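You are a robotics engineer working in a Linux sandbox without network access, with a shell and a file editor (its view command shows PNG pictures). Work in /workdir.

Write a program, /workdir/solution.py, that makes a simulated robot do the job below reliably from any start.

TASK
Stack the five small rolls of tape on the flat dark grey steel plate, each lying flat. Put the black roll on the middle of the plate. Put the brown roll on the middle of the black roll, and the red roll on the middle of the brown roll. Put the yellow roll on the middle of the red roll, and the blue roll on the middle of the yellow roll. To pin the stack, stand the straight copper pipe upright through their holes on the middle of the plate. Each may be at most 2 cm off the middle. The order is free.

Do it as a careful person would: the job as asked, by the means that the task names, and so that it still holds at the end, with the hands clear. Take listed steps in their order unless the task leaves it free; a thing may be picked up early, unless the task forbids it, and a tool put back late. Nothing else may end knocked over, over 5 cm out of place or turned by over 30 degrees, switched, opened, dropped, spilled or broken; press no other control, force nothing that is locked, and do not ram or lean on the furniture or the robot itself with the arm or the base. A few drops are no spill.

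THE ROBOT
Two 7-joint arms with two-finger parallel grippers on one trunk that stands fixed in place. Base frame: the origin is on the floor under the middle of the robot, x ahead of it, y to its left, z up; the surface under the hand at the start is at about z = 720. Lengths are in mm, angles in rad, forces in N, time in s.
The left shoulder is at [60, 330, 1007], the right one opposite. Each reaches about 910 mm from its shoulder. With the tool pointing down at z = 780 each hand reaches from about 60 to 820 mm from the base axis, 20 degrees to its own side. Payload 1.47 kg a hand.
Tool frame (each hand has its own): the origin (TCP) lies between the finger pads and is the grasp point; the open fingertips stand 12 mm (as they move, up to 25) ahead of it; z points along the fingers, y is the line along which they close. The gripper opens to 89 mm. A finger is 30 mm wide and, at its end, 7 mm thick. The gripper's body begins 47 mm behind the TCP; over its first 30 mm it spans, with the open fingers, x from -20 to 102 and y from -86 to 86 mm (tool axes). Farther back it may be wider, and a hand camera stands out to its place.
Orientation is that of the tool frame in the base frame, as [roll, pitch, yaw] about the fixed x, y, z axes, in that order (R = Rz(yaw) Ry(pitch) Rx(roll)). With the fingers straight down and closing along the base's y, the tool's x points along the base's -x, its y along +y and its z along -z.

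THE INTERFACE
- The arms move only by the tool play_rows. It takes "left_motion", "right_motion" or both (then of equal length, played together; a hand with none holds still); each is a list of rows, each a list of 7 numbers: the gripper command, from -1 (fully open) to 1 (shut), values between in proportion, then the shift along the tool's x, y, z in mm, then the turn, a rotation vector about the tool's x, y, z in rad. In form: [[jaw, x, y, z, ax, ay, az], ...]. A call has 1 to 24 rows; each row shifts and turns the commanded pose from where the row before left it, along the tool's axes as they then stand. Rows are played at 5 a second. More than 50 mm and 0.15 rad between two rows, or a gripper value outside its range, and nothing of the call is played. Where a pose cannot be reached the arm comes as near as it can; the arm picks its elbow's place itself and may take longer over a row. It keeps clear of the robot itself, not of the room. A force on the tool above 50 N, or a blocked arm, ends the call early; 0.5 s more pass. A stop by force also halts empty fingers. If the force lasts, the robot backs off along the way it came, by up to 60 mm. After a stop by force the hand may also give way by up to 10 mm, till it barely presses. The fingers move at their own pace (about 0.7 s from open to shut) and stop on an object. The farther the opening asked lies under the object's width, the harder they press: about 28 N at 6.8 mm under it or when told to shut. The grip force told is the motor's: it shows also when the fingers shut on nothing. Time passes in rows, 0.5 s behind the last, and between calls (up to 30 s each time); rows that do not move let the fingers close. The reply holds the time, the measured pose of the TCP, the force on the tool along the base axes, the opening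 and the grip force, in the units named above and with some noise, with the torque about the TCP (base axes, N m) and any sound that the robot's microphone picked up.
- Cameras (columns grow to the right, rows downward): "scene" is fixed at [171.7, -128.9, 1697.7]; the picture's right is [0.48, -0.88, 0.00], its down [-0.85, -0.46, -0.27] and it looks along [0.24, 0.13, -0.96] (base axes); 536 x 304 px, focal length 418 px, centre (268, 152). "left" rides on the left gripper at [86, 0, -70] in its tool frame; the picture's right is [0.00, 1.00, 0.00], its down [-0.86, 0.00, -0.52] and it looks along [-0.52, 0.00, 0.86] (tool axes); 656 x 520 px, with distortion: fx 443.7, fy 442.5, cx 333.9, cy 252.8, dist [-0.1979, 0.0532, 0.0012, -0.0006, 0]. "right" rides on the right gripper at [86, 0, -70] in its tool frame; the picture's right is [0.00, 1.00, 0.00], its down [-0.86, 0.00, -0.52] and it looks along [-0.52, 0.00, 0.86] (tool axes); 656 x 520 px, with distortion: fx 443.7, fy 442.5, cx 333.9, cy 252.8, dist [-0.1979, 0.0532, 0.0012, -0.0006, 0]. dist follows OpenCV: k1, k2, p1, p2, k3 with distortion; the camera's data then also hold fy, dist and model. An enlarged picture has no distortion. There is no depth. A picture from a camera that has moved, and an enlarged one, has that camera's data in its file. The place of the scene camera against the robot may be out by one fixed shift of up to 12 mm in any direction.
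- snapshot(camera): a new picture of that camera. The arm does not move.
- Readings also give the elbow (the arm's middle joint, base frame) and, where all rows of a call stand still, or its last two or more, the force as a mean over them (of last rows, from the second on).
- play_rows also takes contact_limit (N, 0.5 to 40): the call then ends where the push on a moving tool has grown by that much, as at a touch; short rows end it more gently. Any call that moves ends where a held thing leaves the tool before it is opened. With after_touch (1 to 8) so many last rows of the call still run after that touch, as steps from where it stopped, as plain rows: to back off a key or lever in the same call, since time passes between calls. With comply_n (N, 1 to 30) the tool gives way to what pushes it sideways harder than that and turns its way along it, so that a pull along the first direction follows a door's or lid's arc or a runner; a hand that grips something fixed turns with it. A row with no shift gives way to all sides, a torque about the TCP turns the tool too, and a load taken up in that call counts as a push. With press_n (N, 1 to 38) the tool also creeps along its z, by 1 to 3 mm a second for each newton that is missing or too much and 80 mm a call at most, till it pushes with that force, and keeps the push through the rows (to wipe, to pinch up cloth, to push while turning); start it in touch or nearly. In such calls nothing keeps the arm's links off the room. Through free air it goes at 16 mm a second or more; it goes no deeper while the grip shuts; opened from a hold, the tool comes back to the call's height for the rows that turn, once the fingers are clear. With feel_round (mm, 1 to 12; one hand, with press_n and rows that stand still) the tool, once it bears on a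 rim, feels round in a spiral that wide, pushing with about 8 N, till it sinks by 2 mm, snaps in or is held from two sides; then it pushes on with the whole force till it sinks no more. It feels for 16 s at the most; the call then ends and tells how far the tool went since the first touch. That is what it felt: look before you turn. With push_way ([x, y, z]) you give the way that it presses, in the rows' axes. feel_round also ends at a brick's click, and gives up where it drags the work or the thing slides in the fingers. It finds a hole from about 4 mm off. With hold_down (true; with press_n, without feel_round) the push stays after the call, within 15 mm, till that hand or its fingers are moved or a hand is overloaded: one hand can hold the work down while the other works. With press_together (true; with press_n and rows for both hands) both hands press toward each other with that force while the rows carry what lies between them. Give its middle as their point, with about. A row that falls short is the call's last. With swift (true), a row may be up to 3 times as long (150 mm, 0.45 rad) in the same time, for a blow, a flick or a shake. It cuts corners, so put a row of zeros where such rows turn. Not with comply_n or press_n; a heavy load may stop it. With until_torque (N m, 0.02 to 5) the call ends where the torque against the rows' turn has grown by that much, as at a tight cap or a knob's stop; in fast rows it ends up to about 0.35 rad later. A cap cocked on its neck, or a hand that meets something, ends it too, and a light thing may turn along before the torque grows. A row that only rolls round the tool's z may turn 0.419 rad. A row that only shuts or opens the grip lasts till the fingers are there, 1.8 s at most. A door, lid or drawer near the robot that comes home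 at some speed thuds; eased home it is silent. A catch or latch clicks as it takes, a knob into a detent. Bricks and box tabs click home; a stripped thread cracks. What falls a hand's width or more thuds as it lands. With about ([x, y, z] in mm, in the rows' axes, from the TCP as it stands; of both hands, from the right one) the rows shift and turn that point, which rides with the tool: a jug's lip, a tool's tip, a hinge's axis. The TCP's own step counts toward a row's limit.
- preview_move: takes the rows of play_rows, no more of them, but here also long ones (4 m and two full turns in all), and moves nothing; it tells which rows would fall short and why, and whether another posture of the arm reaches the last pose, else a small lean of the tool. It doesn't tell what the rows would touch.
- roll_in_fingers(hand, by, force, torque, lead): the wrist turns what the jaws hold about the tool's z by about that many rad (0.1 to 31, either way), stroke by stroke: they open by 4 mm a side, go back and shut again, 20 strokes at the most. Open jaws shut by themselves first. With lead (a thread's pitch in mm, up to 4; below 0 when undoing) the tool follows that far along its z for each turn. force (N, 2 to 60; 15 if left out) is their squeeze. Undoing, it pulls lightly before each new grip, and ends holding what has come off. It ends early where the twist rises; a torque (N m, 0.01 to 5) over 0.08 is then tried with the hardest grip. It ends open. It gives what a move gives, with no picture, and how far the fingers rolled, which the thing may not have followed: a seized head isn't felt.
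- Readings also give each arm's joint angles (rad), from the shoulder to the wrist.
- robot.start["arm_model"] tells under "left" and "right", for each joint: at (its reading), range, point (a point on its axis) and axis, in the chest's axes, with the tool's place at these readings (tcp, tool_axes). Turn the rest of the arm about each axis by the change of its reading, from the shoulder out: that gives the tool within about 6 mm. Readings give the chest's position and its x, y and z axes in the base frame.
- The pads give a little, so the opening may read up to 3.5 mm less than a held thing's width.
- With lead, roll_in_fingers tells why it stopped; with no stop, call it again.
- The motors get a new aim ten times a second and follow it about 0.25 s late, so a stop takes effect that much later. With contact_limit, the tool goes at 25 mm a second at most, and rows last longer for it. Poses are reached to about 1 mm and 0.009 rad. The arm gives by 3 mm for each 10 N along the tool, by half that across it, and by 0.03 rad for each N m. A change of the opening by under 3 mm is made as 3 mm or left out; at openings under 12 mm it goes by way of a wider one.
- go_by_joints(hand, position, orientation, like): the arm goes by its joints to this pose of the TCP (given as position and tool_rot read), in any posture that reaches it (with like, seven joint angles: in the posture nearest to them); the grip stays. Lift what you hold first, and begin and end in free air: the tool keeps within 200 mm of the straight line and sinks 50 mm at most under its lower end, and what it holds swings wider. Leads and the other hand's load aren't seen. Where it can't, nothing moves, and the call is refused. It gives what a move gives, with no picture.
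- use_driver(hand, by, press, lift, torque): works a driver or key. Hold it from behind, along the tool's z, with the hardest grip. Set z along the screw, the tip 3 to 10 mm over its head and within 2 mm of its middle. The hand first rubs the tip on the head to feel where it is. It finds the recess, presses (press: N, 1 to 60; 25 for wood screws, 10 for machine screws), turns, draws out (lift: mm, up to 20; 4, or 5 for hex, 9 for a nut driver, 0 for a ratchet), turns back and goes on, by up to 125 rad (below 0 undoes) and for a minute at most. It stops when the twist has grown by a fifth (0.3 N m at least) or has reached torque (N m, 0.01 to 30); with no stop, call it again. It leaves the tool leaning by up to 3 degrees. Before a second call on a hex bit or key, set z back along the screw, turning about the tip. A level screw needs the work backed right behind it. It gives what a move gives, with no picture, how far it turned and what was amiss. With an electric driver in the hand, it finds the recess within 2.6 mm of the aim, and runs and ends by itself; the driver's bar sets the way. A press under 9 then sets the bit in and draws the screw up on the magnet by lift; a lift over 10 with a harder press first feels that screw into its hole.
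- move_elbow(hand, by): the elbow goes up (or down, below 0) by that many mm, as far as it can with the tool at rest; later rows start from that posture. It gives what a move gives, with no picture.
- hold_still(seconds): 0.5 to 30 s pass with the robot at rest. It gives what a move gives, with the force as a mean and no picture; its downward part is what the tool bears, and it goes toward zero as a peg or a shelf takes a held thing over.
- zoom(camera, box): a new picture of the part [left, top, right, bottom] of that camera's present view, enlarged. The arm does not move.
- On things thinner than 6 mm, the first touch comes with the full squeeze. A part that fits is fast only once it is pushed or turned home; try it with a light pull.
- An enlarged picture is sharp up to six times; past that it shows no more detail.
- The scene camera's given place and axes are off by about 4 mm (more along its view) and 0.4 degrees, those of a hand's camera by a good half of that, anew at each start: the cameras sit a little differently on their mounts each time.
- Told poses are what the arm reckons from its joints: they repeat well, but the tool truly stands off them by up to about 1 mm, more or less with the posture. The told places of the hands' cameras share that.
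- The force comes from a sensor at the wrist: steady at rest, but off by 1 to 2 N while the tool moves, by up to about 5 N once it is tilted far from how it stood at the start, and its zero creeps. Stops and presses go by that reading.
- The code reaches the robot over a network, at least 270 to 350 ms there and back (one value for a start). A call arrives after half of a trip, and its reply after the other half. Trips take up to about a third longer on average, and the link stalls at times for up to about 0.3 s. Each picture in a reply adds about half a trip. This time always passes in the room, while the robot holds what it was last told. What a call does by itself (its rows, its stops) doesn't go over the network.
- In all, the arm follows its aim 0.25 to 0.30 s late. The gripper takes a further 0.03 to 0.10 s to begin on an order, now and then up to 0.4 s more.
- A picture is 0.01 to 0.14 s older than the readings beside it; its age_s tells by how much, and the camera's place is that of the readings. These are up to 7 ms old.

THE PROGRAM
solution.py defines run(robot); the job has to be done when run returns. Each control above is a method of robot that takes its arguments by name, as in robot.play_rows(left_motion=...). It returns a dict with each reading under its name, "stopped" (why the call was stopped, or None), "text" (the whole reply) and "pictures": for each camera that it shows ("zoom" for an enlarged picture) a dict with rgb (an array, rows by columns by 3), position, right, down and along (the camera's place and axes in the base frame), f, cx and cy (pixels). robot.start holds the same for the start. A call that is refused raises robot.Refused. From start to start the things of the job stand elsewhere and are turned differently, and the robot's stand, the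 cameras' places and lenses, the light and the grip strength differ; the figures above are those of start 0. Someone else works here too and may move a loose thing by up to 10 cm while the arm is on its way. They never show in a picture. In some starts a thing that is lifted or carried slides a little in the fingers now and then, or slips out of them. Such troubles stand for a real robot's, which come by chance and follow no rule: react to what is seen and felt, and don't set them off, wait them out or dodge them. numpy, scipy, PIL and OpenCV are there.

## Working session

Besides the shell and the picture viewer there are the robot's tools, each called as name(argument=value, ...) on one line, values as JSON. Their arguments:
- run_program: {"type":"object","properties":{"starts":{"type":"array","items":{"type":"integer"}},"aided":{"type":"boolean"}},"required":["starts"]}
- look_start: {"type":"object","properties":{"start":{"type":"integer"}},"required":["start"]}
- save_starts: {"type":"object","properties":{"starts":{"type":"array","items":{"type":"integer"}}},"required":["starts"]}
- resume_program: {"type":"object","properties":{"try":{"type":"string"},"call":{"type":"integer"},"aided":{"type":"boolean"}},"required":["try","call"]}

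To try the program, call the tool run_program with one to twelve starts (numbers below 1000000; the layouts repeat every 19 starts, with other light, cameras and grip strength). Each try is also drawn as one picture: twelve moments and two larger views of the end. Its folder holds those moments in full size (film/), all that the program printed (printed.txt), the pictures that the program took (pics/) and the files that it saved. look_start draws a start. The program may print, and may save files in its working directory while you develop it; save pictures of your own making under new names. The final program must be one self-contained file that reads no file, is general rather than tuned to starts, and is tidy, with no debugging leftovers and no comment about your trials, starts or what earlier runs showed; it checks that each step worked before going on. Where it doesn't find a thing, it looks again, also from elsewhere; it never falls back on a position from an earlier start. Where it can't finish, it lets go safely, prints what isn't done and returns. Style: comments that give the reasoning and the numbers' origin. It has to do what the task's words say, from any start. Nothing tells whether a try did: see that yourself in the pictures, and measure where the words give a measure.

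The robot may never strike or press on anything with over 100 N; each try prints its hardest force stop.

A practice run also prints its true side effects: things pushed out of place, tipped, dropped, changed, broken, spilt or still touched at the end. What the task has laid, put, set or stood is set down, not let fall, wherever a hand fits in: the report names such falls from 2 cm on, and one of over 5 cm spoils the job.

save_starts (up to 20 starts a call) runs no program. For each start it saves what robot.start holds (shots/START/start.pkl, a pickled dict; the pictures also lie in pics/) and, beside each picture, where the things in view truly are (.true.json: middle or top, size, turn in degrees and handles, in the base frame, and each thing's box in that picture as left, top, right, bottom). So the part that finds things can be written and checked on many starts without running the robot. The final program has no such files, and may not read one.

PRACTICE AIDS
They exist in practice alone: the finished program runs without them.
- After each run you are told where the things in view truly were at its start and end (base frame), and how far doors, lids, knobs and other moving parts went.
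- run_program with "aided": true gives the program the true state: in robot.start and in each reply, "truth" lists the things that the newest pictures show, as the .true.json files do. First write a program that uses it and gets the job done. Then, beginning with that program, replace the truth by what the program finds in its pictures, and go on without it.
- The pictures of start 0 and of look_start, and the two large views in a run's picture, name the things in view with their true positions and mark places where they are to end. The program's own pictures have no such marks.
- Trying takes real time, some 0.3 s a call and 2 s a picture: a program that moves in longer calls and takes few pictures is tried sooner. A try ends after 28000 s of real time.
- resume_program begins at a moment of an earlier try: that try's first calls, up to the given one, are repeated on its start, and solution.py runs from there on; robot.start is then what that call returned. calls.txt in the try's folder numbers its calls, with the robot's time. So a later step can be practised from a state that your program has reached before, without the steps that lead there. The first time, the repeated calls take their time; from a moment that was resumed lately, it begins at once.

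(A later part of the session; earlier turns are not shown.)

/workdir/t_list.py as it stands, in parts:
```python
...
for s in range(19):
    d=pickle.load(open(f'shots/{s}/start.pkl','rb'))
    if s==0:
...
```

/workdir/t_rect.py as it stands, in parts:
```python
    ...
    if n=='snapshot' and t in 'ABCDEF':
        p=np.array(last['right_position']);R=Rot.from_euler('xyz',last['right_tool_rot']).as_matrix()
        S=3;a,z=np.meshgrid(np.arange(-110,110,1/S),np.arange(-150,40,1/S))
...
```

View /workdir/pics/a.png

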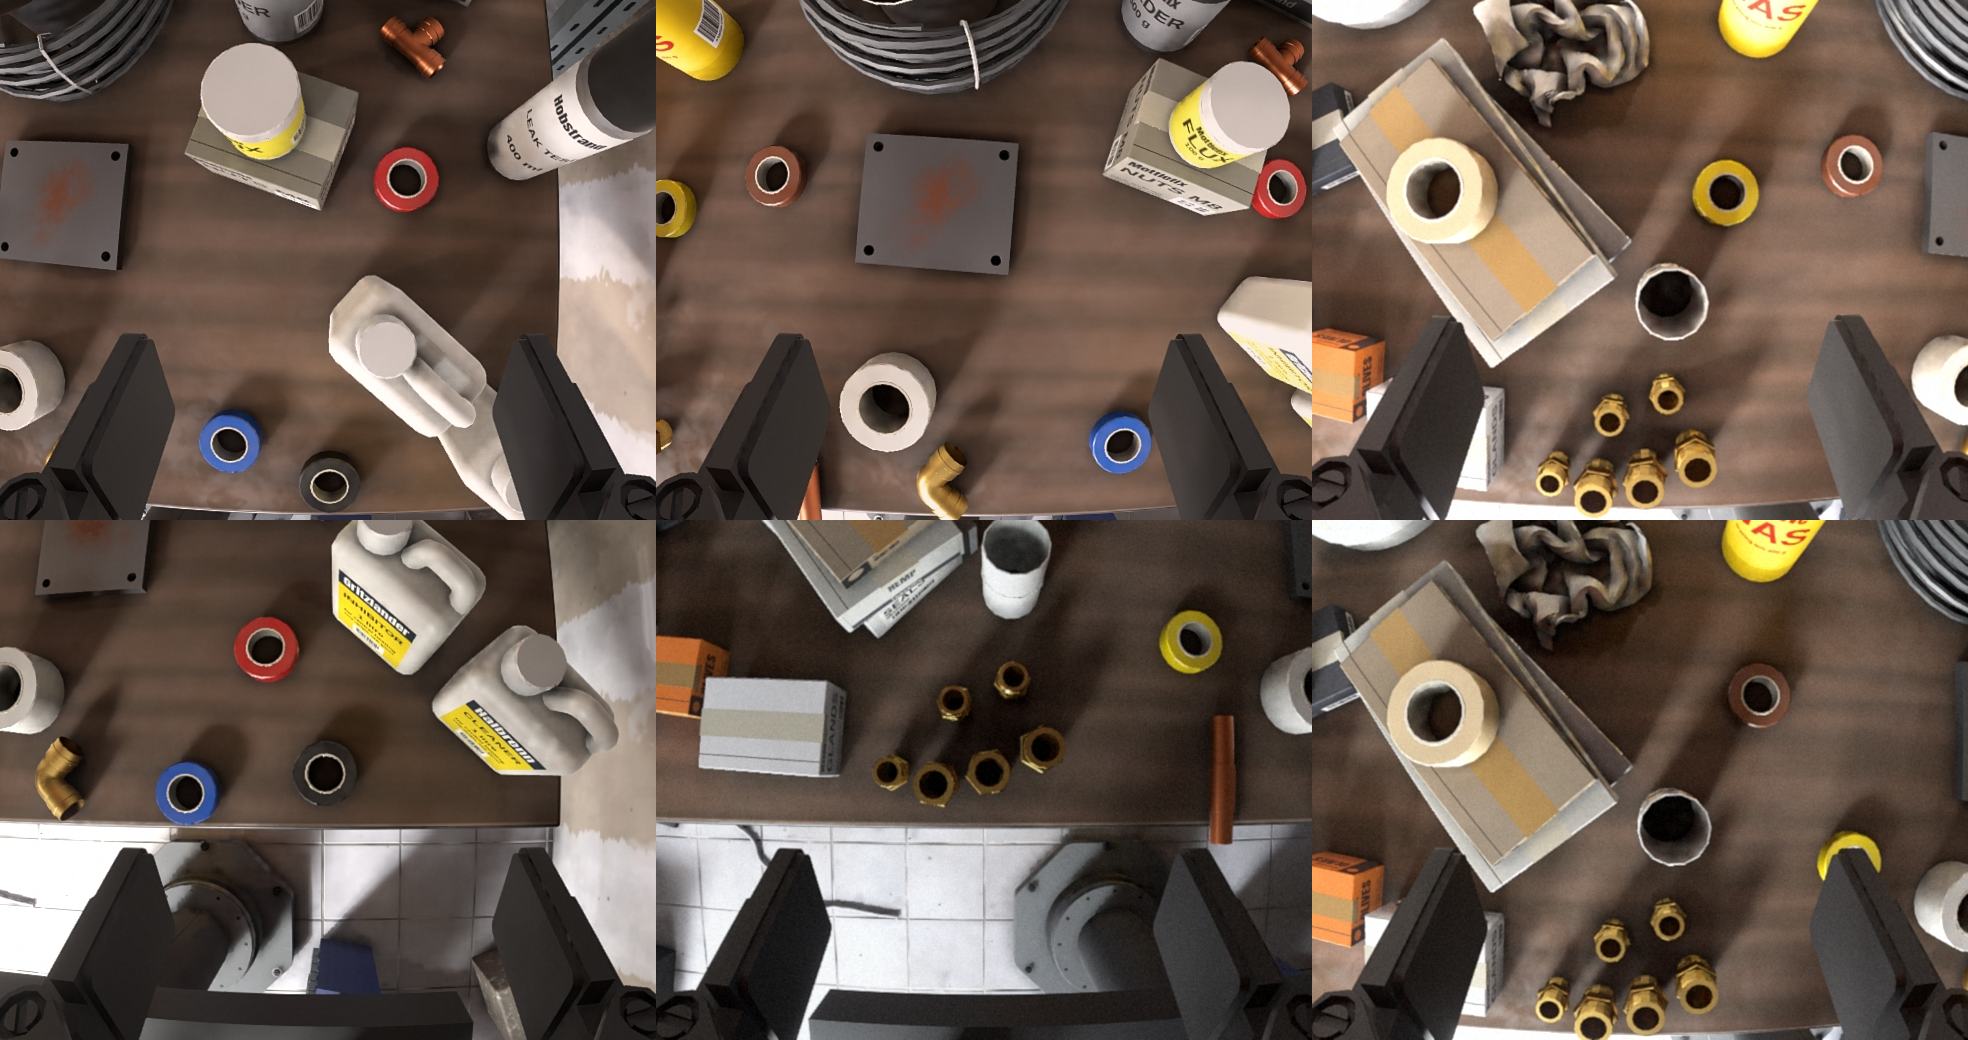

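```bash
cd /workdir; mkdir -p src; cat > src/a_cam.py <<'E'
class View:
    """One picture with its camera: projects base-frame points to pixels and back."""

    def __init__(self, picture, hand=None):
        self.rgb = np.ascontiguousarray(picture["rgb"][:, :, :3])
        self.hand = hand
        self.told_position = np.array(picture["position"], float)
        axes = np.column_stack([picture["right"], picture["down"], picture["along"]])
        self.told_axes = Rot.from_matrix(axes).as_matrix()
        self.position, self.axes = self.told_position, self.told_axes
        self.focal = np.array([picture["f"], picture.get("fy", picture["f"])], float)
        # The told centre counts from the picture's corner, OpenCV from the first pixel's middle.
        self.centre = np.array([picture["cx"], picture["cy"]], float) - 0.5
        self.dist = np.array(picture.get("dist", np.zeros(5)), float)
        self.image = self.rgb.astype(np.float32)
        self.free = np.ones(self.rgb.shape[:2], np.uint8)

    def correct(self, error):
        """Apply a mounting error: a shift (mm) and a turn (rad), both in the camera's axes."""
        self.position = self.told_position + self.told_axes @ error[:3]
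        self.axes = self.told_axes @ Rot.from_rotvec(error[3:]).as_matrix()

    def pixels(self, local):
        """Pixels of points given in the camera's axes; far off the picture for those behind it."""
        depth = np.maximum(local[..., 2], 1e-3)
        x, y = np.clip(local[..., 0] / depth, -3, 3), np.clip(local[..., 1] / depth, -3, 3)
        k1, k2, p1, p2, k3 = self.dist
        r2 = x * x + y * y
        gain = 1 + r2 * (k1 + r2 * (k2 + r2 * k3))
        gain = np.where(r2 > 1.6, 2.0, gain)  # beyond the corners the lens model may fold back
        u = x * gain + 2 * p1 * x * y + p2 * (r2 + 2 * x * x)
        v = y * gain + p1 * (r2 + 2 * y * y) + 2 * p2 * x * y
        return np.stack([u, v], -1) * self.focal + self.centre

    def project(self, points):
        return self.pixels((np.asarray(points, float) - self.position) @ self.axes)

    def local_rays(self, pixels):
        matrix = np.array([[self.focal[0], 0, self.centre[0]], [0, self.focal[1], self.centre[1]], [0, 0, 1]])
        flat = cv2.undistortPointsIter(np.asarray(pixels, float).reshape(-1, 1, 2), matrix, self.dist, None, None,
                                       (cv2.TERM_CRITERIA_COUNT, 20, 0))[:, 0]
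        return np.column_stack([flat, np.ones(len(flat))])

    def sample(self, pixels):
        """Colours at a 2-D array of pixels, and whether each shows the room (not a finger)."""
        where = np.ascontiguousarray(pixels, np.float32)
        colours = cv2.remap(self.image, where, None, cv2.INTER_LINEAR, borderMode=cv2.BORDER_REPLICATE)
        return colours, cv2.remap(self.free, where, None, cv2.INTER_NEAREST) > 0

    def mask_fingers(self, width):
        """Blank out the hand's own fingers and their links at this opening."""
        for low, high in finger_boxes(width):
            corners = np.array(list(itertools.product(*zip(low - 2, high + 2))))
            edges = np.concatenate([np.linspace(a, b, 6) for a in corners for b in corners])
            outline = self.pixels((edges - CAMERA_AT) @ CAMERA_AXES)
            cv2.fillConvexPoly(self.free, cv2.convexHull(np.clip(outline, -2000, 2000).astype(np.int32)), 0)
E
cat > src/0_head.py <<'E'
import itertools

import cv2
import numpy as np
from scipy import ndimage
from scipy.optimize import least_squares, linear_sum_assignment
from scipy.spatial.transform import Rotation as Rot

TABLE = 720.0
UP = np.array([0.0, 0.0, 1.0])
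CAMERA_AT = np.array([86.0, 0.0, -70.0])
CAMERA_AXES = np.array([[0.0, -0.8563, -0.5165], [1.0, 0.0, 0.0], [0.0, -0.5165, 0.8563]])


def tip_reach(width):
    """How far the fingertips stand ahead of the TCP; the linkage carries them forward as it shuts."""
    return float(np.interp(width, [0, 22, 40, 58, 71, 80, 89], [24.5, 25, 24, 21.3, 18.3, 15.5, 12]))


def finger_boxes(width):
    """Boxes (low corner, high corner) in tool axes round the pads, fingers and links."""
    tip, half = tip_reach(width), width / 2
    parts = [((-15, half, tip - 40), (15, half + 8, tip)),
             ((-8, half, tip - 40), (8, half + 14, tip - 9)),
             ((-14, half - 1, tip - 52), (14, half + 17, tip - 38)),
             ((-14, min(half, 12 + half / 2), -48), (14, half + 15, tip - 45)),
             ((-8, half + 8, tip - 85), (8, half / 1.2 + 50, tip - 52))]
    boxes = []
    for low, high in parts:
        boxes.append((np.array(low, float), np.array(high, float)))
        boxes.append((np.array([low[0], -high[1], low[2]], float), np.array([high[0], -low[1], high[2]], float)))
    return boxes
E
cat > src/b_map.py <<'E'
def sweep_heights(reference, others):
    """Points on the surfaces that a downward view shows, by plane-sweep stereo with its neighbours."""
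    rows, columns, focal = 176, 232, 140.0  # about 3 mm a pixel on the bench: enough for clearances
    v, u = np.mgrid[:rows, :columns]
    local = np.stack([(u - columns / 2) / focal, (v - rows / 2) / focal, np.ones(u.shape)], -1)
    rays = local @ reference.axes.T
    rays /= -rays[..., 2:]
    # Even steps of inverse distance are even steps of parallax; a few planes lie under the bench
    # top and one on the floor, so that what is beside the bench has somewhere to match.
    above = reference.position[2]
    heights = above - 1 / np.linspace(1 / above, 1 / (above - TABLE - 275), 84)

    def prepared(view):
        # The logarithm makes dark wood and white bottles count alike.
        logs = np.log(cv2.GaussianBlur(view.image, (0, 0), 1.3) + 12)
        return np.dstack([logs, cv2.erode(view.free, np.ones((7, 7), np.uint8)).astype(np.float32)])

    def warp(image, pixels):
        out = cv2.remap(image, pixels.astype(np.float32), None, cv2.INTER_LINEAR)
        return out[..., :3], out[..., 3] > 0.99

    def detail(logs):
        grey = logs.mean(2)
        fine = grey - cv2.blur(grey, (5, 5))
        return fine, cv2.blur(fine * fine, (5, 5))

    base, seen = warp(prepared(reference), reference.pixels(local))
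    base_fine, base_power = detail(base)
    cost = np.zeros((len(others), rows, columns, len(heights)), np.float32)
    for i, other in enumerate(others):
        image = prepared(other)
        for k, z in enumerate(heights):
            colours, valid = warp(image, other.project(reference.position + rays * (above - z)))
            fine, power = detail(colours)
            # The added floor keeps grain in blank patches from counting as texture.
            unlike = cv2.blur((fine - base_fine) ** 2, (5, 5)) / (power + base_power + 0.0006)
            off_colour = np.minimum(np.abs(colours - base).mean(2) / 0.35, 1)
            valid = cv2.erode(valid.astype(np.uint8), np.ones((3, 3), np.uint8)) > 0
            cost[i, :, :, k] = np.where(valid, np.minimum(unlike, 1) + off_colour, np.nan)
    known = np.isfinite(cost)
    count = known.sum(0)
    # Half the mean and half the best neighbour: one neighbour may have the point hidden.
    volume = 0.5 * np.where(known, cost, 0).sum(0) / np.maximum(count, 1) + 0.5 * np.where(known, cost, 2).min(0)
    volume = np.where(count > 0, volume, 0.6).astype(np.float32)
    volume[~seen] = 0

    total = np.zeros_like(volume)
    for costs, sums in ((volume, total), (volume.transpose(1, 0, 2), total.transpose(1, 0, 2))):
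        for order in (range(len(costs)), range(len(costs) - 1, -1, -1)):
            path = np.zeros_like(costs[0])
            for i in order:  # semi-global matching: small steps in height are cheap, jumps dear
                best = np.minimum(path, 2.5)
                best[:, 1:] = np.minimum(best[:, 1:], path[:, :-1] + 0.25)
                best[:, :-1] = np.minimum(best[:, :-1], path[:, 1:] + 0.25)
                path = costs[i] + best
                path -= path.min(1, keepdims=True)
                sums[i] += path
    index = np.clip(total.argmin(2), 1, len(heights) - 2)
    before, at, after = (np.take_along_axis(total, index[..., None] + d, 2)[..., 0] for d in (-1, 0, 1))
    fraction = np.clip(0.5 * (before - after) / np.maximum(before + after - 2 * at, 1e-6), -0.5, 0.5)
    z = np.interp(index + fraction, np.arange(len(heights)), heights)
    good = seen & (np.take_along_axis(count, index[..., None], 2)[..., 0] > 0)
    return dict(view=reference, focal=focal, good=good, drop=above - z,
                points=reference.position + rays * (above - z)[..., None])


def compare_depth(sweep, points):
    """For each point: whether this sweep confirms it, and whether it sees clean through it."""
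    view, (rows, columns) = sweep["view"], sweep["good"].shape
    local = (points - view.position) @ view.axes
    u = np.round(local[:, 0] / local[:, 2] * sweep["focal"] + columns / 2).astype(int)
    v = np.round(local[:, 1] / local[:, 2] * sweep["focal"] + rows / 2).astype(int)
    inside = (u >= 0) & (u < columns) & (v >= 0) & (v < rows)
    u, v = np.clip(u, 0, columns - 1), np.clip(v, 0, rows - 1)
    inside &= sweep["good"][v, u]
    drop = view.position[2] - points[:, 2]
    slack = 3 + drop * drop / 20000  # about one plane of the sweep
    nearest = ndimage.minimum_filter(np.where(sweep["good"], sweep["drop"], 0), 3)
    return inside & (np.abs(sweep["drop"][v, u] - drop) < slack), inside & (nearest[v, u] > drop + 2 * slack)


class HeightMap:
    """The height of whatever stands on the bench, on a grid, from all stereo sweeps so far."""

    CELL = 4.0
    ORIGIN = np.array([0.0, -800.0])
    SHAPE = (280, 400)

    def __init__(self):
        self.sweeps = []
        self.height = np.zeros(self.SHAPE, np.float32)

    def cells(self, points):
        index = np.floor((points[..., :2] - self.ORIGIN) / self.CELL + 0.5).astype(int)
        return np.clip(index[..., 0], 0, self.SHAPE[0] - 1), np.clip(index[..., 1], 0, self.SHAPE[1] - 1)

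    def add(self, views):
        for view in views:
            self.sweeps.append(sweep_heights(view, [other for other in views if other is not view]))

    def rebuild(self):
        kept = []
        for sweep in self.sweeps:
            points = sweep["points"][sweep["good"]]
            points = points[points[:, 2] > TABLE - 30]
            agree, through = np.zeros(len(points)), np.zeros(len(points))
            for other in self.sweeps:
                if other is not sweep:
                    same, beyond = compare_depth(other, points)
                    agree += same
                    through += beyond
            kept.append(points[(agree >= 1) & (agree >= through)])
        points = np.concatenate(kept)
        i, j = self.cells(points)
        order = np.lexsort((-points[:, 2], i * self.SHAPE[1] + j))
        i, j, z = i[order], j[order], points[order, 2]
        # A cell takes its second highest point, so a lone mismatch doesn't count.
        twice = (i[1:] == i[:-1]) & (j[1:] == j[:-1])
        self.height = np.zeros(self.SHAPE, np.float32)
        np.maximum.at(self.height, (i[1:][twice], j[1:][twice]), z[1:][twice])
E
cat > dev.py <<'E'
import glob,pickle,json,time,sys
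exec(''.join(open(f).read()+'\n\n' for f in sorted(glob.glob('/workdir/src/*.py'))))
def survey(s):
    L=pickle.load(open(f'/workdir/runs/003_start{s}/log.pkl','rb')); V={'left':[],'right':[]}
    for n,t,r in L:
        if n=='snapshot':
            (h,p),=r['pictures'].items(); v=View(p,h); v.mask_fingers(89); V[h].append(v)
    return V
def truth(s):
    return json.load(open(f'/workdir/shots/{s%19}/pics/000_scene.true.json'))['things']
def showmap(H):
    h=H[50:240,40:330][::-1,::-1]
    im=cv2.applyColorMap(np.clip((h-700)/270*255,0,255).astype('u1'),cv2.COLORMAP_TURBO); im[h==0]=128
    return cv2.resize(im,None,fx=2.2,fy=2.2,interpolation=cv2.INTER_NEAREST)
E
cat > t_map.py <<'E'
from dev import *
ims=[]
for s in (9,4,10,17,5,12):
    V=survey(s); M=HeightMap(); t=time.time()
    for h in V:
        for i in range(0,12,3): M.add(V[h][i:i+3])
    t1=time.time(); M.rebuild(); print(t1-t,time.time()-t1); ims.append(showmap(M.height))
    pickle.dump(M.height,open(f'pics/H{s}.pkl','wb'))
cv2.imwrite('pics/a.png',np.vstack([np.hstack(ims[:3]),np.hstack(ims[3:6])]))
V=survey(9); ims=[]
def crop(v,c,w,h,S):
    a,b=np.mgrid[h:-h:-1/S,w:-w:-1/S]; P=np.stack([a+c[0],b+c[1],a*0+c[2]],-1)
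    return cv2.remap(v.rgb[:,:,::-1],v.project(P).astype('f4'),None,cv2.INTER_CUBIC)
ims=[crop(V['left'][9],(393,70,731),25,70,4),crop(survey(17)['left'][9],(443,70,731),25,70,4),crop(V['left'][7],(659,216,738),40,40,7),crop(V['right'][0],(392,-328,738),40,40,7)]
v=V['left'][7]; ims.append(cv2.resize(np.where(v.free[...,None]>0,v.rgb,v.rgb//2+100)[:,:,::-1],(706,560)))
cv2.imwrite('pics/b.png',np.hstack(ims))
E
python3 t_map.py
```

```text
19.606045246124268 0.9559047222137451
19.707234144210815 0.9508199691772461
18.05524754524231 0.9321377277374268
18.95831060409546 0.9360344409942627
19.194344997406006 0.9097037315368652
19.003751754760742 1.0142312049865723
```

View /workdir/pics/a.png

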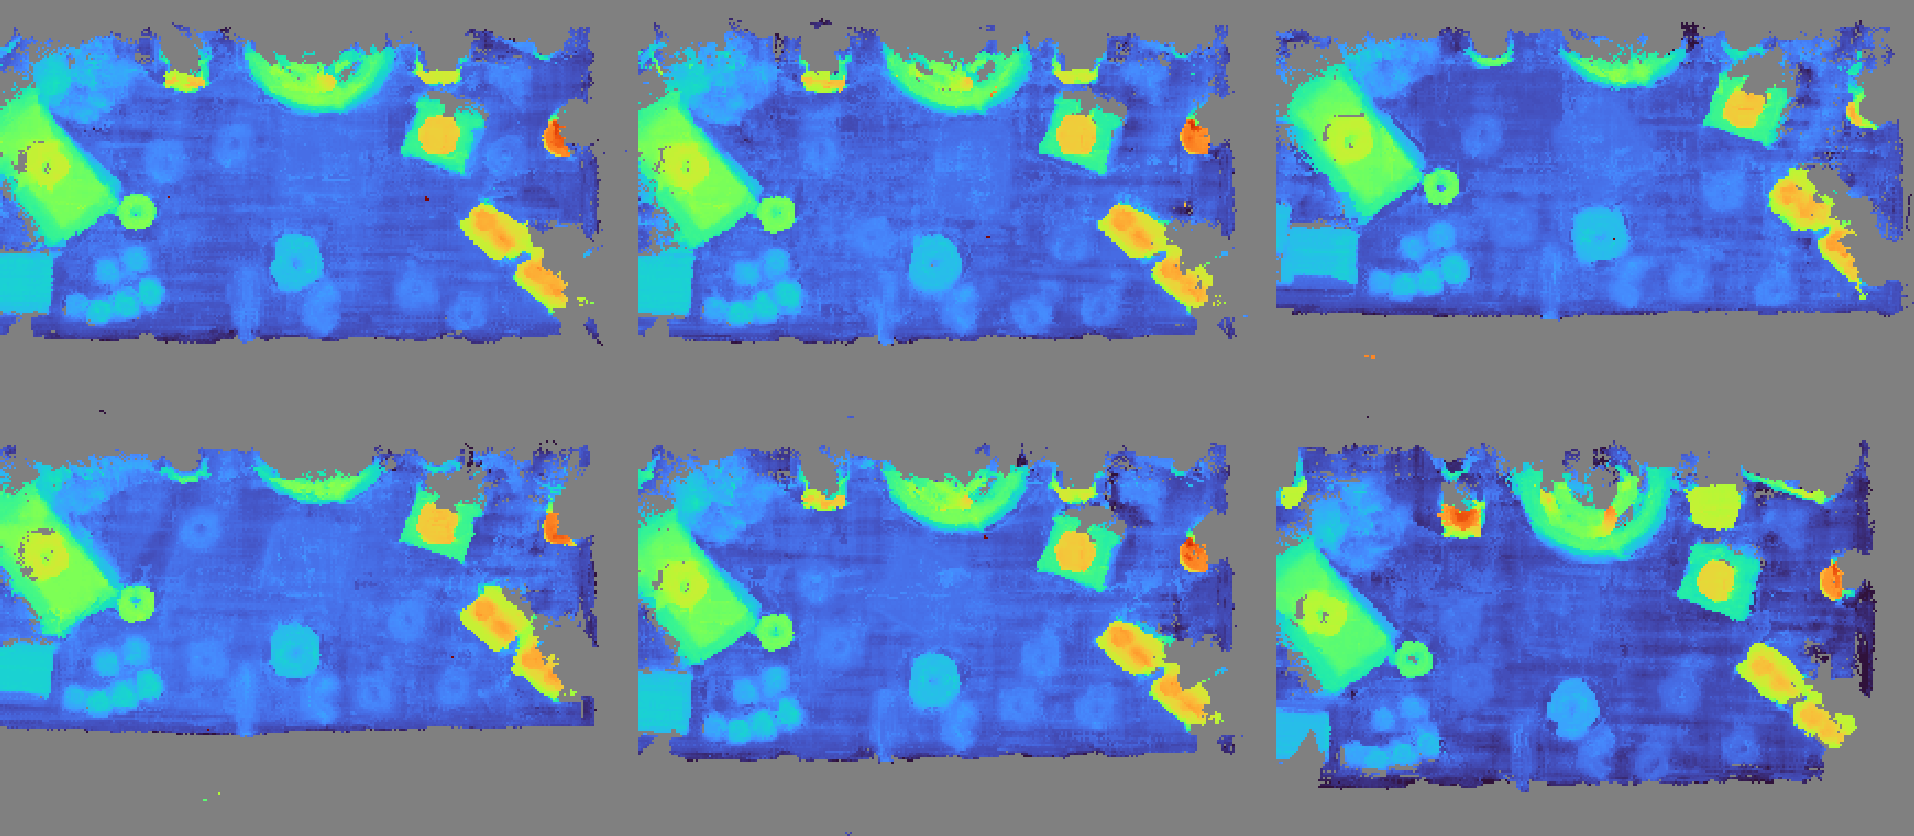

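View /workdir/pics/b.png

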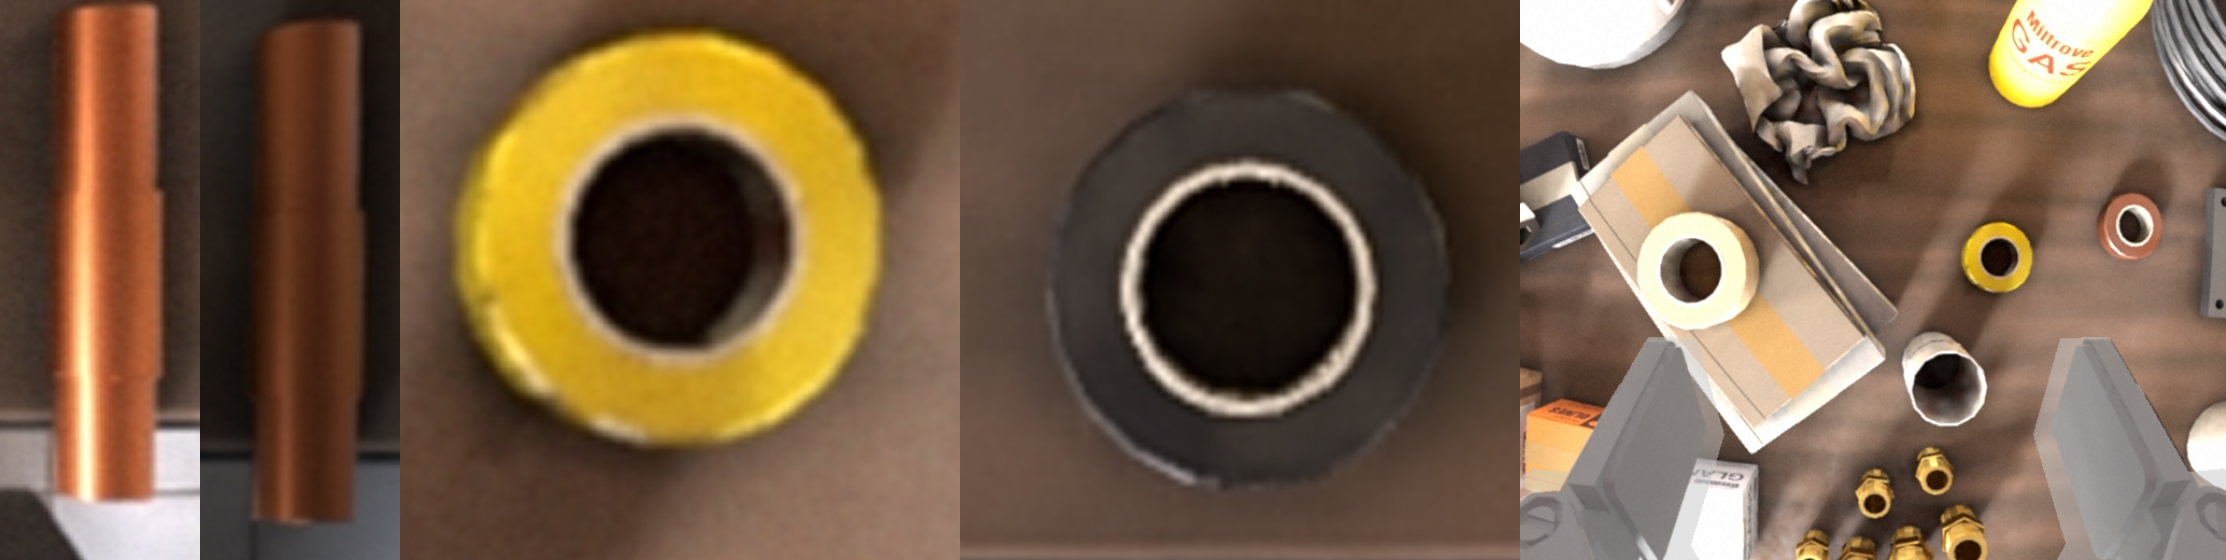

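```bash
cd /workdir; cat >> src/0_head.py <<'E'


ROLL_RADIUS, ROLL_HEIGHT, CORE_RADIUS, HOLE_RADIUS = 29.0, 18.0, 17.8, 15.8
PLATE_SIZE, PLATE_HEIGHT = np.array([140.0, 120.0]), 12.0
PIPE_RADIUS, PIPE_LENGTH = 11.0, 120.0


def unit(vector):
    return np.asarray(vector, float) / np.linalg.norm(vector)


def heading(angle):
    return np.array([np.cos(angle), np.sin(angle), 0.0])


def across(axis):
    """Two unit vectors square to an axis and to each other."""
    first = unit(np.cross([0.0, 1.0, 0.0] if abs(axis[1]) < 0.9 else [1.0, 0.0, 0.0], axis))
    return first, np.cross(axis, first)
E
cat > src/c_find.py <<'E'
def top_view(view, z, middle, half, step):
    """The picture redrawn to scale on the level plane at z: colours, validity and each cell's place."""
    offsets = np.arange(-half, half + step / 2, step)
    places = np.stack(np.meshgrid(middle[0] + offsets, middle[1] + offsets, [z], indexing="ij"), -1)[:, :, 0]
    colours, valid = view.sample(view.project(places))
    return colours, valid, places


def footprint(view, z):
    """Where the view's axis meets the plane at z."""
    return view.position + view.axes[:, 2] * (z - view.position[2]) / min(view.axes[2, 2], -0.3)


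def peaks(score, floor, spacing, most):
    i, j = np.nonzero((score > floor) & (score == ndimage.maximum_filter(score, spacing)))
    return [(i[k], j[k]) for k in np.argsort(-score[i, j])[:most]]


def circle_points(centre, axis, radii, count):
    first, second = across(axis)
    angles = np.arange(count) * 2 * np.pi / count
    spokes = np.cos(angles)[:, None] * first + np.sin(angles)[:, None] * second
    return centre + spokes[:, None] * np.asarray(radii, float)[None, :, None]


def steepest(rise, positions):
    """Sub-step place and size of the highest value in each row."""
    index = np.clip(rise.argmax(1), 1, rise.shape[1] - 2)
    before, at, after = (rise[np.arange(len(rise)), index + d] for d in (-1, 0, 1))
    shift = np.clip(0.5 * (before - after) / np.minimum(before + after - 2 * at, -1e-9), -1, 1)
    return np.interp(index + shift, np.arange(len(positions)), positions), at


def core_edge(view, centre, axis, reach):
    """Pixels along the outer edge of a roll's white core, searched within reach (mm) of the guess."""
    pixel = np.linalg.norm(centre - view.position) / view.focal[0]
    radii = CORE_RADIUS + np.arange(-reach - 1.5, reach + 1.6, 0.15)
    pixels = view.project(circle_points(centre, axis, radii, 72))
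    colours, valid = view.sample(pixels)
    # The core is the only part that is bright in all three channels, whatever the tape's colour.
    white = colours.min(2)
    fall = -ndimage.gaussian_filter1d(white, max(0.3, 0.5 * pixel) / 0.15, axis=1, order=1, mode="nearest")
    radius, strength = steepest(fall[:, 10:-10], radii[10:-10])
    good = valid.all(1) & (strength > max(0.3 * np.percentile(strength, 70), 0.3))
    spokes = circle_points(np.zeros(3), axis, [1.0], 72)[:, 0]
    return view.project(centre + spokes * radius[:, None])[good]


def ring_radii(view, rays, centre, axis):
    """How far from the ring's axis each ray meets the ring's plane."""
    rays = rays @ view.axes.T
    hits = view.position + rays * (((centre - view.position) @ axis) / (rays @ axis))[:, None]
    return np.linalg.norm(hits - centre, axis=1)


def fit_ring(view, centre, axis=UP, reach=4.0, free=False):
    """Fit a roll's upper face near a guess: in the guess's plane, or with free height and tilt.

    Returns None unless most of the core's edge is seen and lies on one circle."""
    centre, axis = np.array(centre, float), unit(axis)
    for window in (reach, min(reach, 2.5), 1.5):
        edge = core_edge(view, centre, axis, window)
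        if len(edge) < 24:
            return None
        rays = view.local_rays(edge)
        first, second = across(axis)

        def shape(x):
            if free:
                return (centre + x[0] * first + x[1] * second + x[2] * axis,
                        unit(axis + (x[3] * first + x[4] * second) / CORE_RADIUS), CORE_RADIUS)
            return centre + x[0] * first + x[1] * second, axis, CORE_RADIUS + x[2]

        def misfit(x):
            middle, normal, radius = shape(x)
            return np.append(ring_radii(view, rays, middle, normal) - radius, 0.02 * x[2:])

        fit = least_squares(misfit, np.zeros(5 if free else 3), loss="cauchy", f_scale=window / 6)
        centre, axis, radius = shape(fit.x)
    slack = 0.25 + np.linalg.norm(centre - view.position) / 1200
    on_circle = np.abs(fit.fun[:len(rays)]) < slack
    if on_circle.sum() < 30:
        return None
    colours, valid = view.sample(view.project(circle_points(centre, axis, [CORE_RADIUS - 0.9, 21, 23, 25], 72)))
    if valid.all(1).sum() < 24:
        return None
    colours = colours[valid.all(1)]
    return dict(view=view, centre=centre, axis=axis, radius=radius, support=on_circle.sum() / 72,
                pixel=view.project(centre), rays=rays[on_circle],
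                core=np.median(colours[:, 0], 0), tape=np.median(colours[:, 1:].reshape(-1, 3), 0),
                plain=np.median(np.abs(colours[:, 1:] - np.median(colours[:, 1:], (0, 1))).sum(2)))


def ring_candidates(view, z, middle=None, half=330.0):
    """Rolls lying flat with their upper face near height z, anywhere in the view or near middle."""
    step = 1.25
    colours, valid, places = top_view(view, z, footprint(view, z) if middle is None else middle, half, step)
    white = np.log(cv2.GaussianBlur(colours, (0, 0), 0.7).min(2) + 10)
    bright = cv2.dilate(white, np.ones((3, 3), np.uint8))

    def shifted(image, radius, angle):
        move = np.float32([[1, 0, -radius * np.sin(angle) / step], [0, 1, -radius * np.cos(angle) / step]])
        return cv2.warpAffine(image, move, image.shape[::-1], flags=cv2.INTER_NEAREST)

    # Count the directions in which a white core lies just inside darker tape.
    votes = np.zeros(white.shape, np.float32)
    for angle in np.arange(24) * np.pi / 12:
        tape = np.maximum(shifted(white, 21.5, angle), shifted(white, 25, angle))
        contrast = np.clip((shifted(bright, CORE_RADIUS - 1, angle) - tape) / 0.4, -0.5, 1)
        votes += contrast * shifted(valid.astype(np.float32), 25, angle) / 24
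    rings = [fit_ring(view, places[peak]) for peak in peaks(cv2.GaussianBlur(votes, (0, 0), 1), 0.42, 21, 14)]
    return [ring for ring in rings if ring and abs(ring["radius"] - CORE_RADIUS) < 1.6]
E
cat > t_ring.py <<'E'
from dev import *
np.set_printoptions(precision=2,suppress=True,linewidth=170)
names=['black','brown','red','yellow','blue']
for s in (9,4,10,17,5,12):
    V=survey(s); T=np.array([t['centre'] for t in truth(s) if 'insul' in t['name']])+[0,0,9]
    t=time.time(); fp=[]
    for h in V:
        obs=[]
        for v in V[h]:
            for r in ring_candidates(v,738):
                d=np.linalg.norm(T-r['centre'],axis=1)
                if d.min()<15: obs.append((v,d.argmin(),r))
                else: fp.append((r['centre'][:2].round(),round(r['radius'],1),round(r['support'],2),r['tape'].round(),r['core'].round()))
        ids=sorted({o[1] for o in obs})
        def res(x):
            out=[]
            for v,i,r in obs:
                v.correct(x[:6]); k=ids.index(i)
                out.append(v.project(T[i]+[x[6+2*k],x[7+2*k],0])-r['pixel'])
            return np.concatenate(out+[x[:3]/2.5*.3,x[3:6]/.005*.3,x[6:]/.4*.3])
        f=least_squares(res,np.zeros(6+2*len(ids)),x_scale=[1,1,1,.002,.002,.002]+[1]*(2*len(ids)))
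        e=f.fun[:2*len(obs)]
        print(s,h,len(obs),'cam',f.x[:3],np.degrees(f.x[3:6]),'rms %.2f max %.2f'%(e.std(),abs(e).max()),'rad',np.mean([o[2]['radius'] for o in obs]).round(2),'sup',min(o[2]['support'] for o in obs).round(2))
        for i in ids:
            rr=[o[2] for o in obs if o[1]==i]
            if s in(9,4):print('     ',names[i],len(rr),np.median([r['tape'] for r in rr],0),np.median([r['core'] for r in rr],0),np.max([r['plain'] for r in rr]).round())
    print(' fp',len(fp),fp[:4],time.time()-t)
E
python3 t_ring.py
```

```text
9 left 20 cam [-0.42  1.37  3.45] [-0.55  0.16  0.29] rms 0.22 max 0.65 rad 18.36 sup 0.53
      brown 7 [170.42 105.76  77.6 ] [252.45 245.3  230.77] 12.0
      yellow 10 [203.96 159.38  32.38] [170.36 143.82 104.81] 26.0
      blue 3 [ 88.92 129.16 225.03] [241.84 243.58 246.23] 13.0
9 right 35 cam [ 0.28 -1.28  2.94] [-0.01 -0.15 -0.09] rms 0.14 max 0.30 rad 18.07 sup 0.61
      black 7 [60.75 54.16 49.44] [201.87 186.05 172.22] 13.0
      brown 5 [133.19  79.08  59.18] [232.16 207.49 192.04] 8.0
      red 9 [166.2   50.95  47.91] [194.32 163.42 152.6 ] 17.0
      yellow 2 [168.22 129.07  30.87] [149.77 124.47  88.71] 21.0
      blue 12 [ 69.34 101.26 173.67] [214.31 206.21 204.79] 11.0
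 fp 35 [(array([427., 263.]), np.float64(19.1), np.float64(0.75), array([78., 56., 33.], dtype=float32), array([164., 120.,  63.], dtype=float32)), (array([336., 340.]), np.float64(18.5), np.float64(0.42), array([213., 207., 205.], dtype=float32), array([255., 254., 254.], dtype=float32)), (array([423., 261.]), np.float64(18.7), np.float64(0.68), array([91., 68., 33.], dtype=float32), array([161., 120.,  64.], dtype=float32)), (array([401., 311.]), np.float64(18.4), np.float64(0.6), array([101.,  66.,  33.], dtype=float32), array([171., 129.,  72.], dtype=float32))] 5.913344860076904
4 left 22 cam [-2.23  0.44  4.05] [-0.    0.11 -0.14] rms 0.14 max 0.39 rad 18.33 sup 0.56
      brown 9 [77.19 45.41 32.58] [122.55 110.68  97.76] 34.0
      red 1 [132.53  42.99  36.81] [149.68 124.05 113.47] 10.0
      yellow 9 [161.24 140.09  28.17] [146.76 138.03 113.17] 24.0
      blue 3 [ 41.28  66.15 128.22] [138.04 137.76 142.62] 10.0
4 right 31 cam [1.1  0.7  2.65] [-0.05 -0.18  0.03] rms 0.11 max 0.35 rad 18.08 sup 0.58
      black 7 [46.69 41.81 38.  ] [157.33 147.91 134.33] 10.0
      brown 4 [84.62 53.   41.27] [141.35 122.86 104.85] 38.0
      red 9 [169.25  49.77  42.74] [192.02 162.21 147.01] 10.0
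      yellow 3 [185.74 157.39  33.56] [176.19 162.12 127.45] 21.0
      blue 8 [ 56.3   84.93 156.66] [179.61 175.67 179.41] 11.0
 fp 44 [(array([424., 262.]), np.float64(18.2), np.float64(0.62), array([54., 38., 16.], dtype=float32), array([122.,  90.,  46.], dtype=float32)), (array([415., 336.]), np.float64(16.4), np.float64(0.43), array([46., 35., 26.], dtype=float32), array([55., 43., 30.], dtype=float32)), (array([335., 339.]), np.float64(19.2), np.float64(0.47), array([184., 183., 185.], dtype=float32), array([251., 253., 254.], dtype=float32)), (array([419., 259.]), np.float64(18.2), np.float64(0.64), array([63., 46., 19.], dtype=float32), array([106.,  79.,  40.], dtype=float32))] 5.6412553787231445
10 left 19 cam [ 1.34 -2.22  1.25] [-0.19 -0.17 -0.03] rms 0.21 max 0.50 rad 18.37 sup 0.57
10 right 40 cam [-0.14 -0.66  3.05] [ 0.06 -0.33  0.27] rms 0.15 max 0.52 rad 18.26 sup 0.47
 fp 71 [(array([474., 206.]), np.float64(19.1), np.float64(0.72), array([35., 24., 15.], dtype=float32), array([111.,  79.,  39.], dtype=float32)), (array([607., 216.]), np.float64(18.2), np.float64(0.42), array([129., 122., 114.], dtype=float32), array([208., 208., 205.], dtype=float32)), (array([453., 255.]), np.float64(18.6), np.float64(0.71), array([64., 46., 22.], dtype=float32), array([108.,  79.,  41.], dtype=float32)), (array([591., 336.]), np.float64(19.1), np.float64(0.47), array([115., 113., 110.], dtype=float32), array([181., 179., 175.], dtype=float32))] 5.345879793167114
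17 left 23 cam [1.79 1.84 5.95] [ 0.16 -0.02 -0.26] rms 0.14 max 0.38 rad 18.45 sup 0.74
17 right 39 cam [2.08 1.73 3.68] [-0.13 -0.04  0.22] rms 0.22 max 0.55 rad 18.05 sup 0.6
 fp 43 [(array([479., 265.]), np.float64(19.2), np.float64(0.65), array([31., 22., 16.], dtype=float32), array([96., 73., 38.], dtype=float32)), (array([538., 283.]), np.float64(17.9), np.float64(0.49), array([44., 35., 27.], dtype=float32), array([88., 71., 37.], dtype=float32)), (array([475., 263.]), np.float64(18.4), np.float64(0.67), array([36., 27., 15.], dtype=float32), array([100.,  79.,  42.], dtype=float32)), (array([617., 264.]), np.float64(18.7), np.float64(0.42), array([128., 129., 128.], dtype=float32), array([165., 173., 177.], dtype=float32))] 5.277644872665405
5 left 30 cam [0.01 0.44 3.24] [-0.03  0.02 -0.09] rms 0.10 max 0.28 rad 18.26 sup 0.6
5 right 38 cam [2.89 2.77 2.97] [ 0.01 -0.06  0.15] rms 0.13 max 0.33 rad 18.22 sup 0.47
 fp 44 [(array([423., 262.]), np.float64(18.7), np.float64(0.69), array([40., 27., 12.], dtype=float32), array([94., 73., 38.], dtype=float32)), (array([334., 340.]), np.float64(18.0), np.float64(0.42), array([153., 164., 167.], dtype=float32), array([215., 230., 239.], dtype=float32)), (array([419., 259.]), np.float64(18.7), np.float64(0.65), array([46., 33., 13.], dtype=float32), array([89., 71., 36.], dtype=float32)), (array([419., 265.]), np.float64(18.1), np.float64(0.69), array([48., 37., 16.], dtype=float32), array([97., 78., 42.], dtype=float32))] 5.373045206069946
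12 left 29 cam [-1.13 -0.08 -3.82] [-0.15  0.03  0.02] rms 0.39 max 0.82 rad 17.71 sup 0.67
12 right 31 cam [-0.92  1.23 -4.44] [0.01 0.16 0.15] rms 0.24 max 0.49 rad 17.86 sup 0.68
 fp 32 [(array([347., 306.]), np.float64(17.9), np.float64(0.54), array([91., 66., 29.], dtype=float32), array([140., 111.,  62.], dtype=float32)), (array([369., 257.]), np.float64(17.7), np.float64(0.58), array([74., 49., 18.], dtype=float32), array([131.,  98.,  51.], dtype=float32)), (array([387., 372.]), np.float64(19.0), np.float64(0.42), array([76., 58., 44.], dtype=float32), array([95., 77., 63.], dtype=float32)), (array([430., 273.]), np.float64(17.2), np.float64(0.47), array([43., 31., 21.], dtype=float32), array([85., 61., 34.], dtype=float32))] 5.3942601680755615
```

```bash
cd /workdir; cat > t_ring2.py <<'E'
from dev import *
np.set_printoptions(precision=2,suppress=True,linewidth=170)
for s in (9,17,12):
    V=survey(s); T=np.array([t['centre'] for t in truth(s) if 'insul' in t['name']])+[0,0,9]
    for h in V:
        obs=[]
        for v in V[h]:
            for r in ring_candidates(v,738):
                d=np.linalg.norm(T-r['centre'],axis=1)
                if d.min()<15: obs.append((v,d.argmin(),r))
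        ids=sorted({o[1] for o in obs}); f0,c0,d0=V[h][0].focal.copy(),V[h][0].centre.copy(),V[h][0].dist.copy()
        print(s,h,f0,c0,d0.round(4).tolist())
        def res(x):
            out=[]
            for v,i,r in obs:
                v.correct(x[:6]); k=ids.index(i); v.focal=f0*(1+x[6]/100); v.centre=c0+x[7:9]; v.dist=d0+[x[9]/100,0,0,0,0]
                out.append(v.project(T[i]+[x[10+2*k],x[11+2*k],0])-r['pixel'])
            return np.concatenate(out+[x[:3]/2.5*.15,x[3:6]/.005*.15,x[6:10]/[1,3,3,1]*.15,x[10:]/.4*.15])
        f=least_squares(res,np.zeros(10+2*len(ids)),x_scale=[1,1,1,.002,.002,.002]+[1]*(4+2*len(ids)))
        e=f.fun[:2*len(obs)]
        print('   cam',f.x[:3],np.degrees(f.x[3:6]),'f%,cx,cy,k1%',f.x[6:10],'rms %.2f max %.2f'%(e.std(),abs(e).max()))
for s in range(19):
    d=pickle.load(open(f'shots/{s}/start.pkl','rb'))
    o=[]
    for h in('left','right'):
        p=d['pictures'][h]; R=Rot.from_euler('xyz',d[h+'_tool_rot']).as_matrix()
        o+=[p['f'],(R.T@(p['position']-d[h+'_position'])).round(1),(R.T@p['along']).round(3).tolist()]
    if s<6:print(s,*o)
E
python3 t_ring2.py
```

```text
9 left [443.7 442.5] [333.4 252.3] [-0.1979, 0.0532, 0.0012, -0.0006, 0.0]
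   cam [-1.85 -0.17  0.4 ] [-0.36 -0.04  0.27] f%,cx,cy,k1% [ 0.76 -3.04 -3.07 -0.19] rms 0.20 max 0.63
9 right [443.7 442.5] [333.4 252.3] [-0.1979, 0.0532, 0.0012, -0.0006, 0.0]
   cam [ 0.99 -2.13  2.7 ] [ 0.13 -0.07 -0.11] f%,cx,cy,k1% [ 0.03  1.33 -1.86  0.03] rms 0.13 max 0.27
17 left [443.7 442.5] [333.4 252.3] [-0.1979, 0.0532, 0.0012, -0.0006, 0.0]
   cam [1.02 2.5  1.52] [ 0.14 -0.05 -0.25] f%,cx,cy,k1% [ 1.12 -1.1   0.94 -0.18] rms 0.13 max 0.39
17 right [443.7 442.5] [333.4 252.3] [-0.1979, 0.0532, 0.0012, -0.0006, 0.0]
   cam [1.59 1.31 0.72] [-0.08 -0.03  0.22] f%,cx,cy,k1% [ 0.84 -0.55 -0.84 -0.54] rms 0.21 max 0.56
12 left [443.7 442.5] [333.4 252.3] [-0.1979, 0.0532, 0.0012, -0.0006, 0.0]
   cam [-2.95 -1.08 -4.13] [-0.09 -0.02  0.02] f%,cx,cy,k1% [ 0.01 -2.28 -1.57  0.28] rms 0.38 max 0.78
12 right [443.7 442.5] [333.4 252.3] [-0.1979, 0.0532, 0.0012, -0.0006, 0.0]
   cam [ 1.78  2.94 -1.45] [-0.13  0.48  0.13] f%,cx,cy,k1% [-0.75  5.1   2.83  0.05] rms 0.20 max 0.42
0 443.7 [ 85.6   0.1 -70.3] [-0.517, -0.001, 0.856] 443.7 [ 85.8   1.  -70.6] [-0.516, -0.0, 0.857]
1 443.7 [ 85.5   0.4 -70.3] [-0.518, 0.002, 0.855] 443.7 [ 86.2   0.2 -71.1] [-0.517, 0.0, 0.856]
2 443.7 [ 85.4   0.2 -70.4] [-0.519, 0.001, 0.855] 443.7 [ 86.5  -0.1 -71.4] [-0.518, 0.001, 0.855]
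3 443.7 [ 85.1  -0.7 -70.3] [-0.515, -0.0, 0.857] 443.7 [ 85.    0.8 -71.2] [-0.516, -0.0, 0.857]
4 443.7 [ 85.6  -0.3 -70.5] [-0.518, 0.0, 0.855] 443.7 [ 85.1   0.1 -71.1] [-0.518, 0.001, 0.855]
5 443.7 [ 85.2  -0.4 -70.2] [-0.517, 0.001, 0.856] 443.7 [ 85.6   0.7 -70.9] [-0.517, 0.002, 0.856]
```

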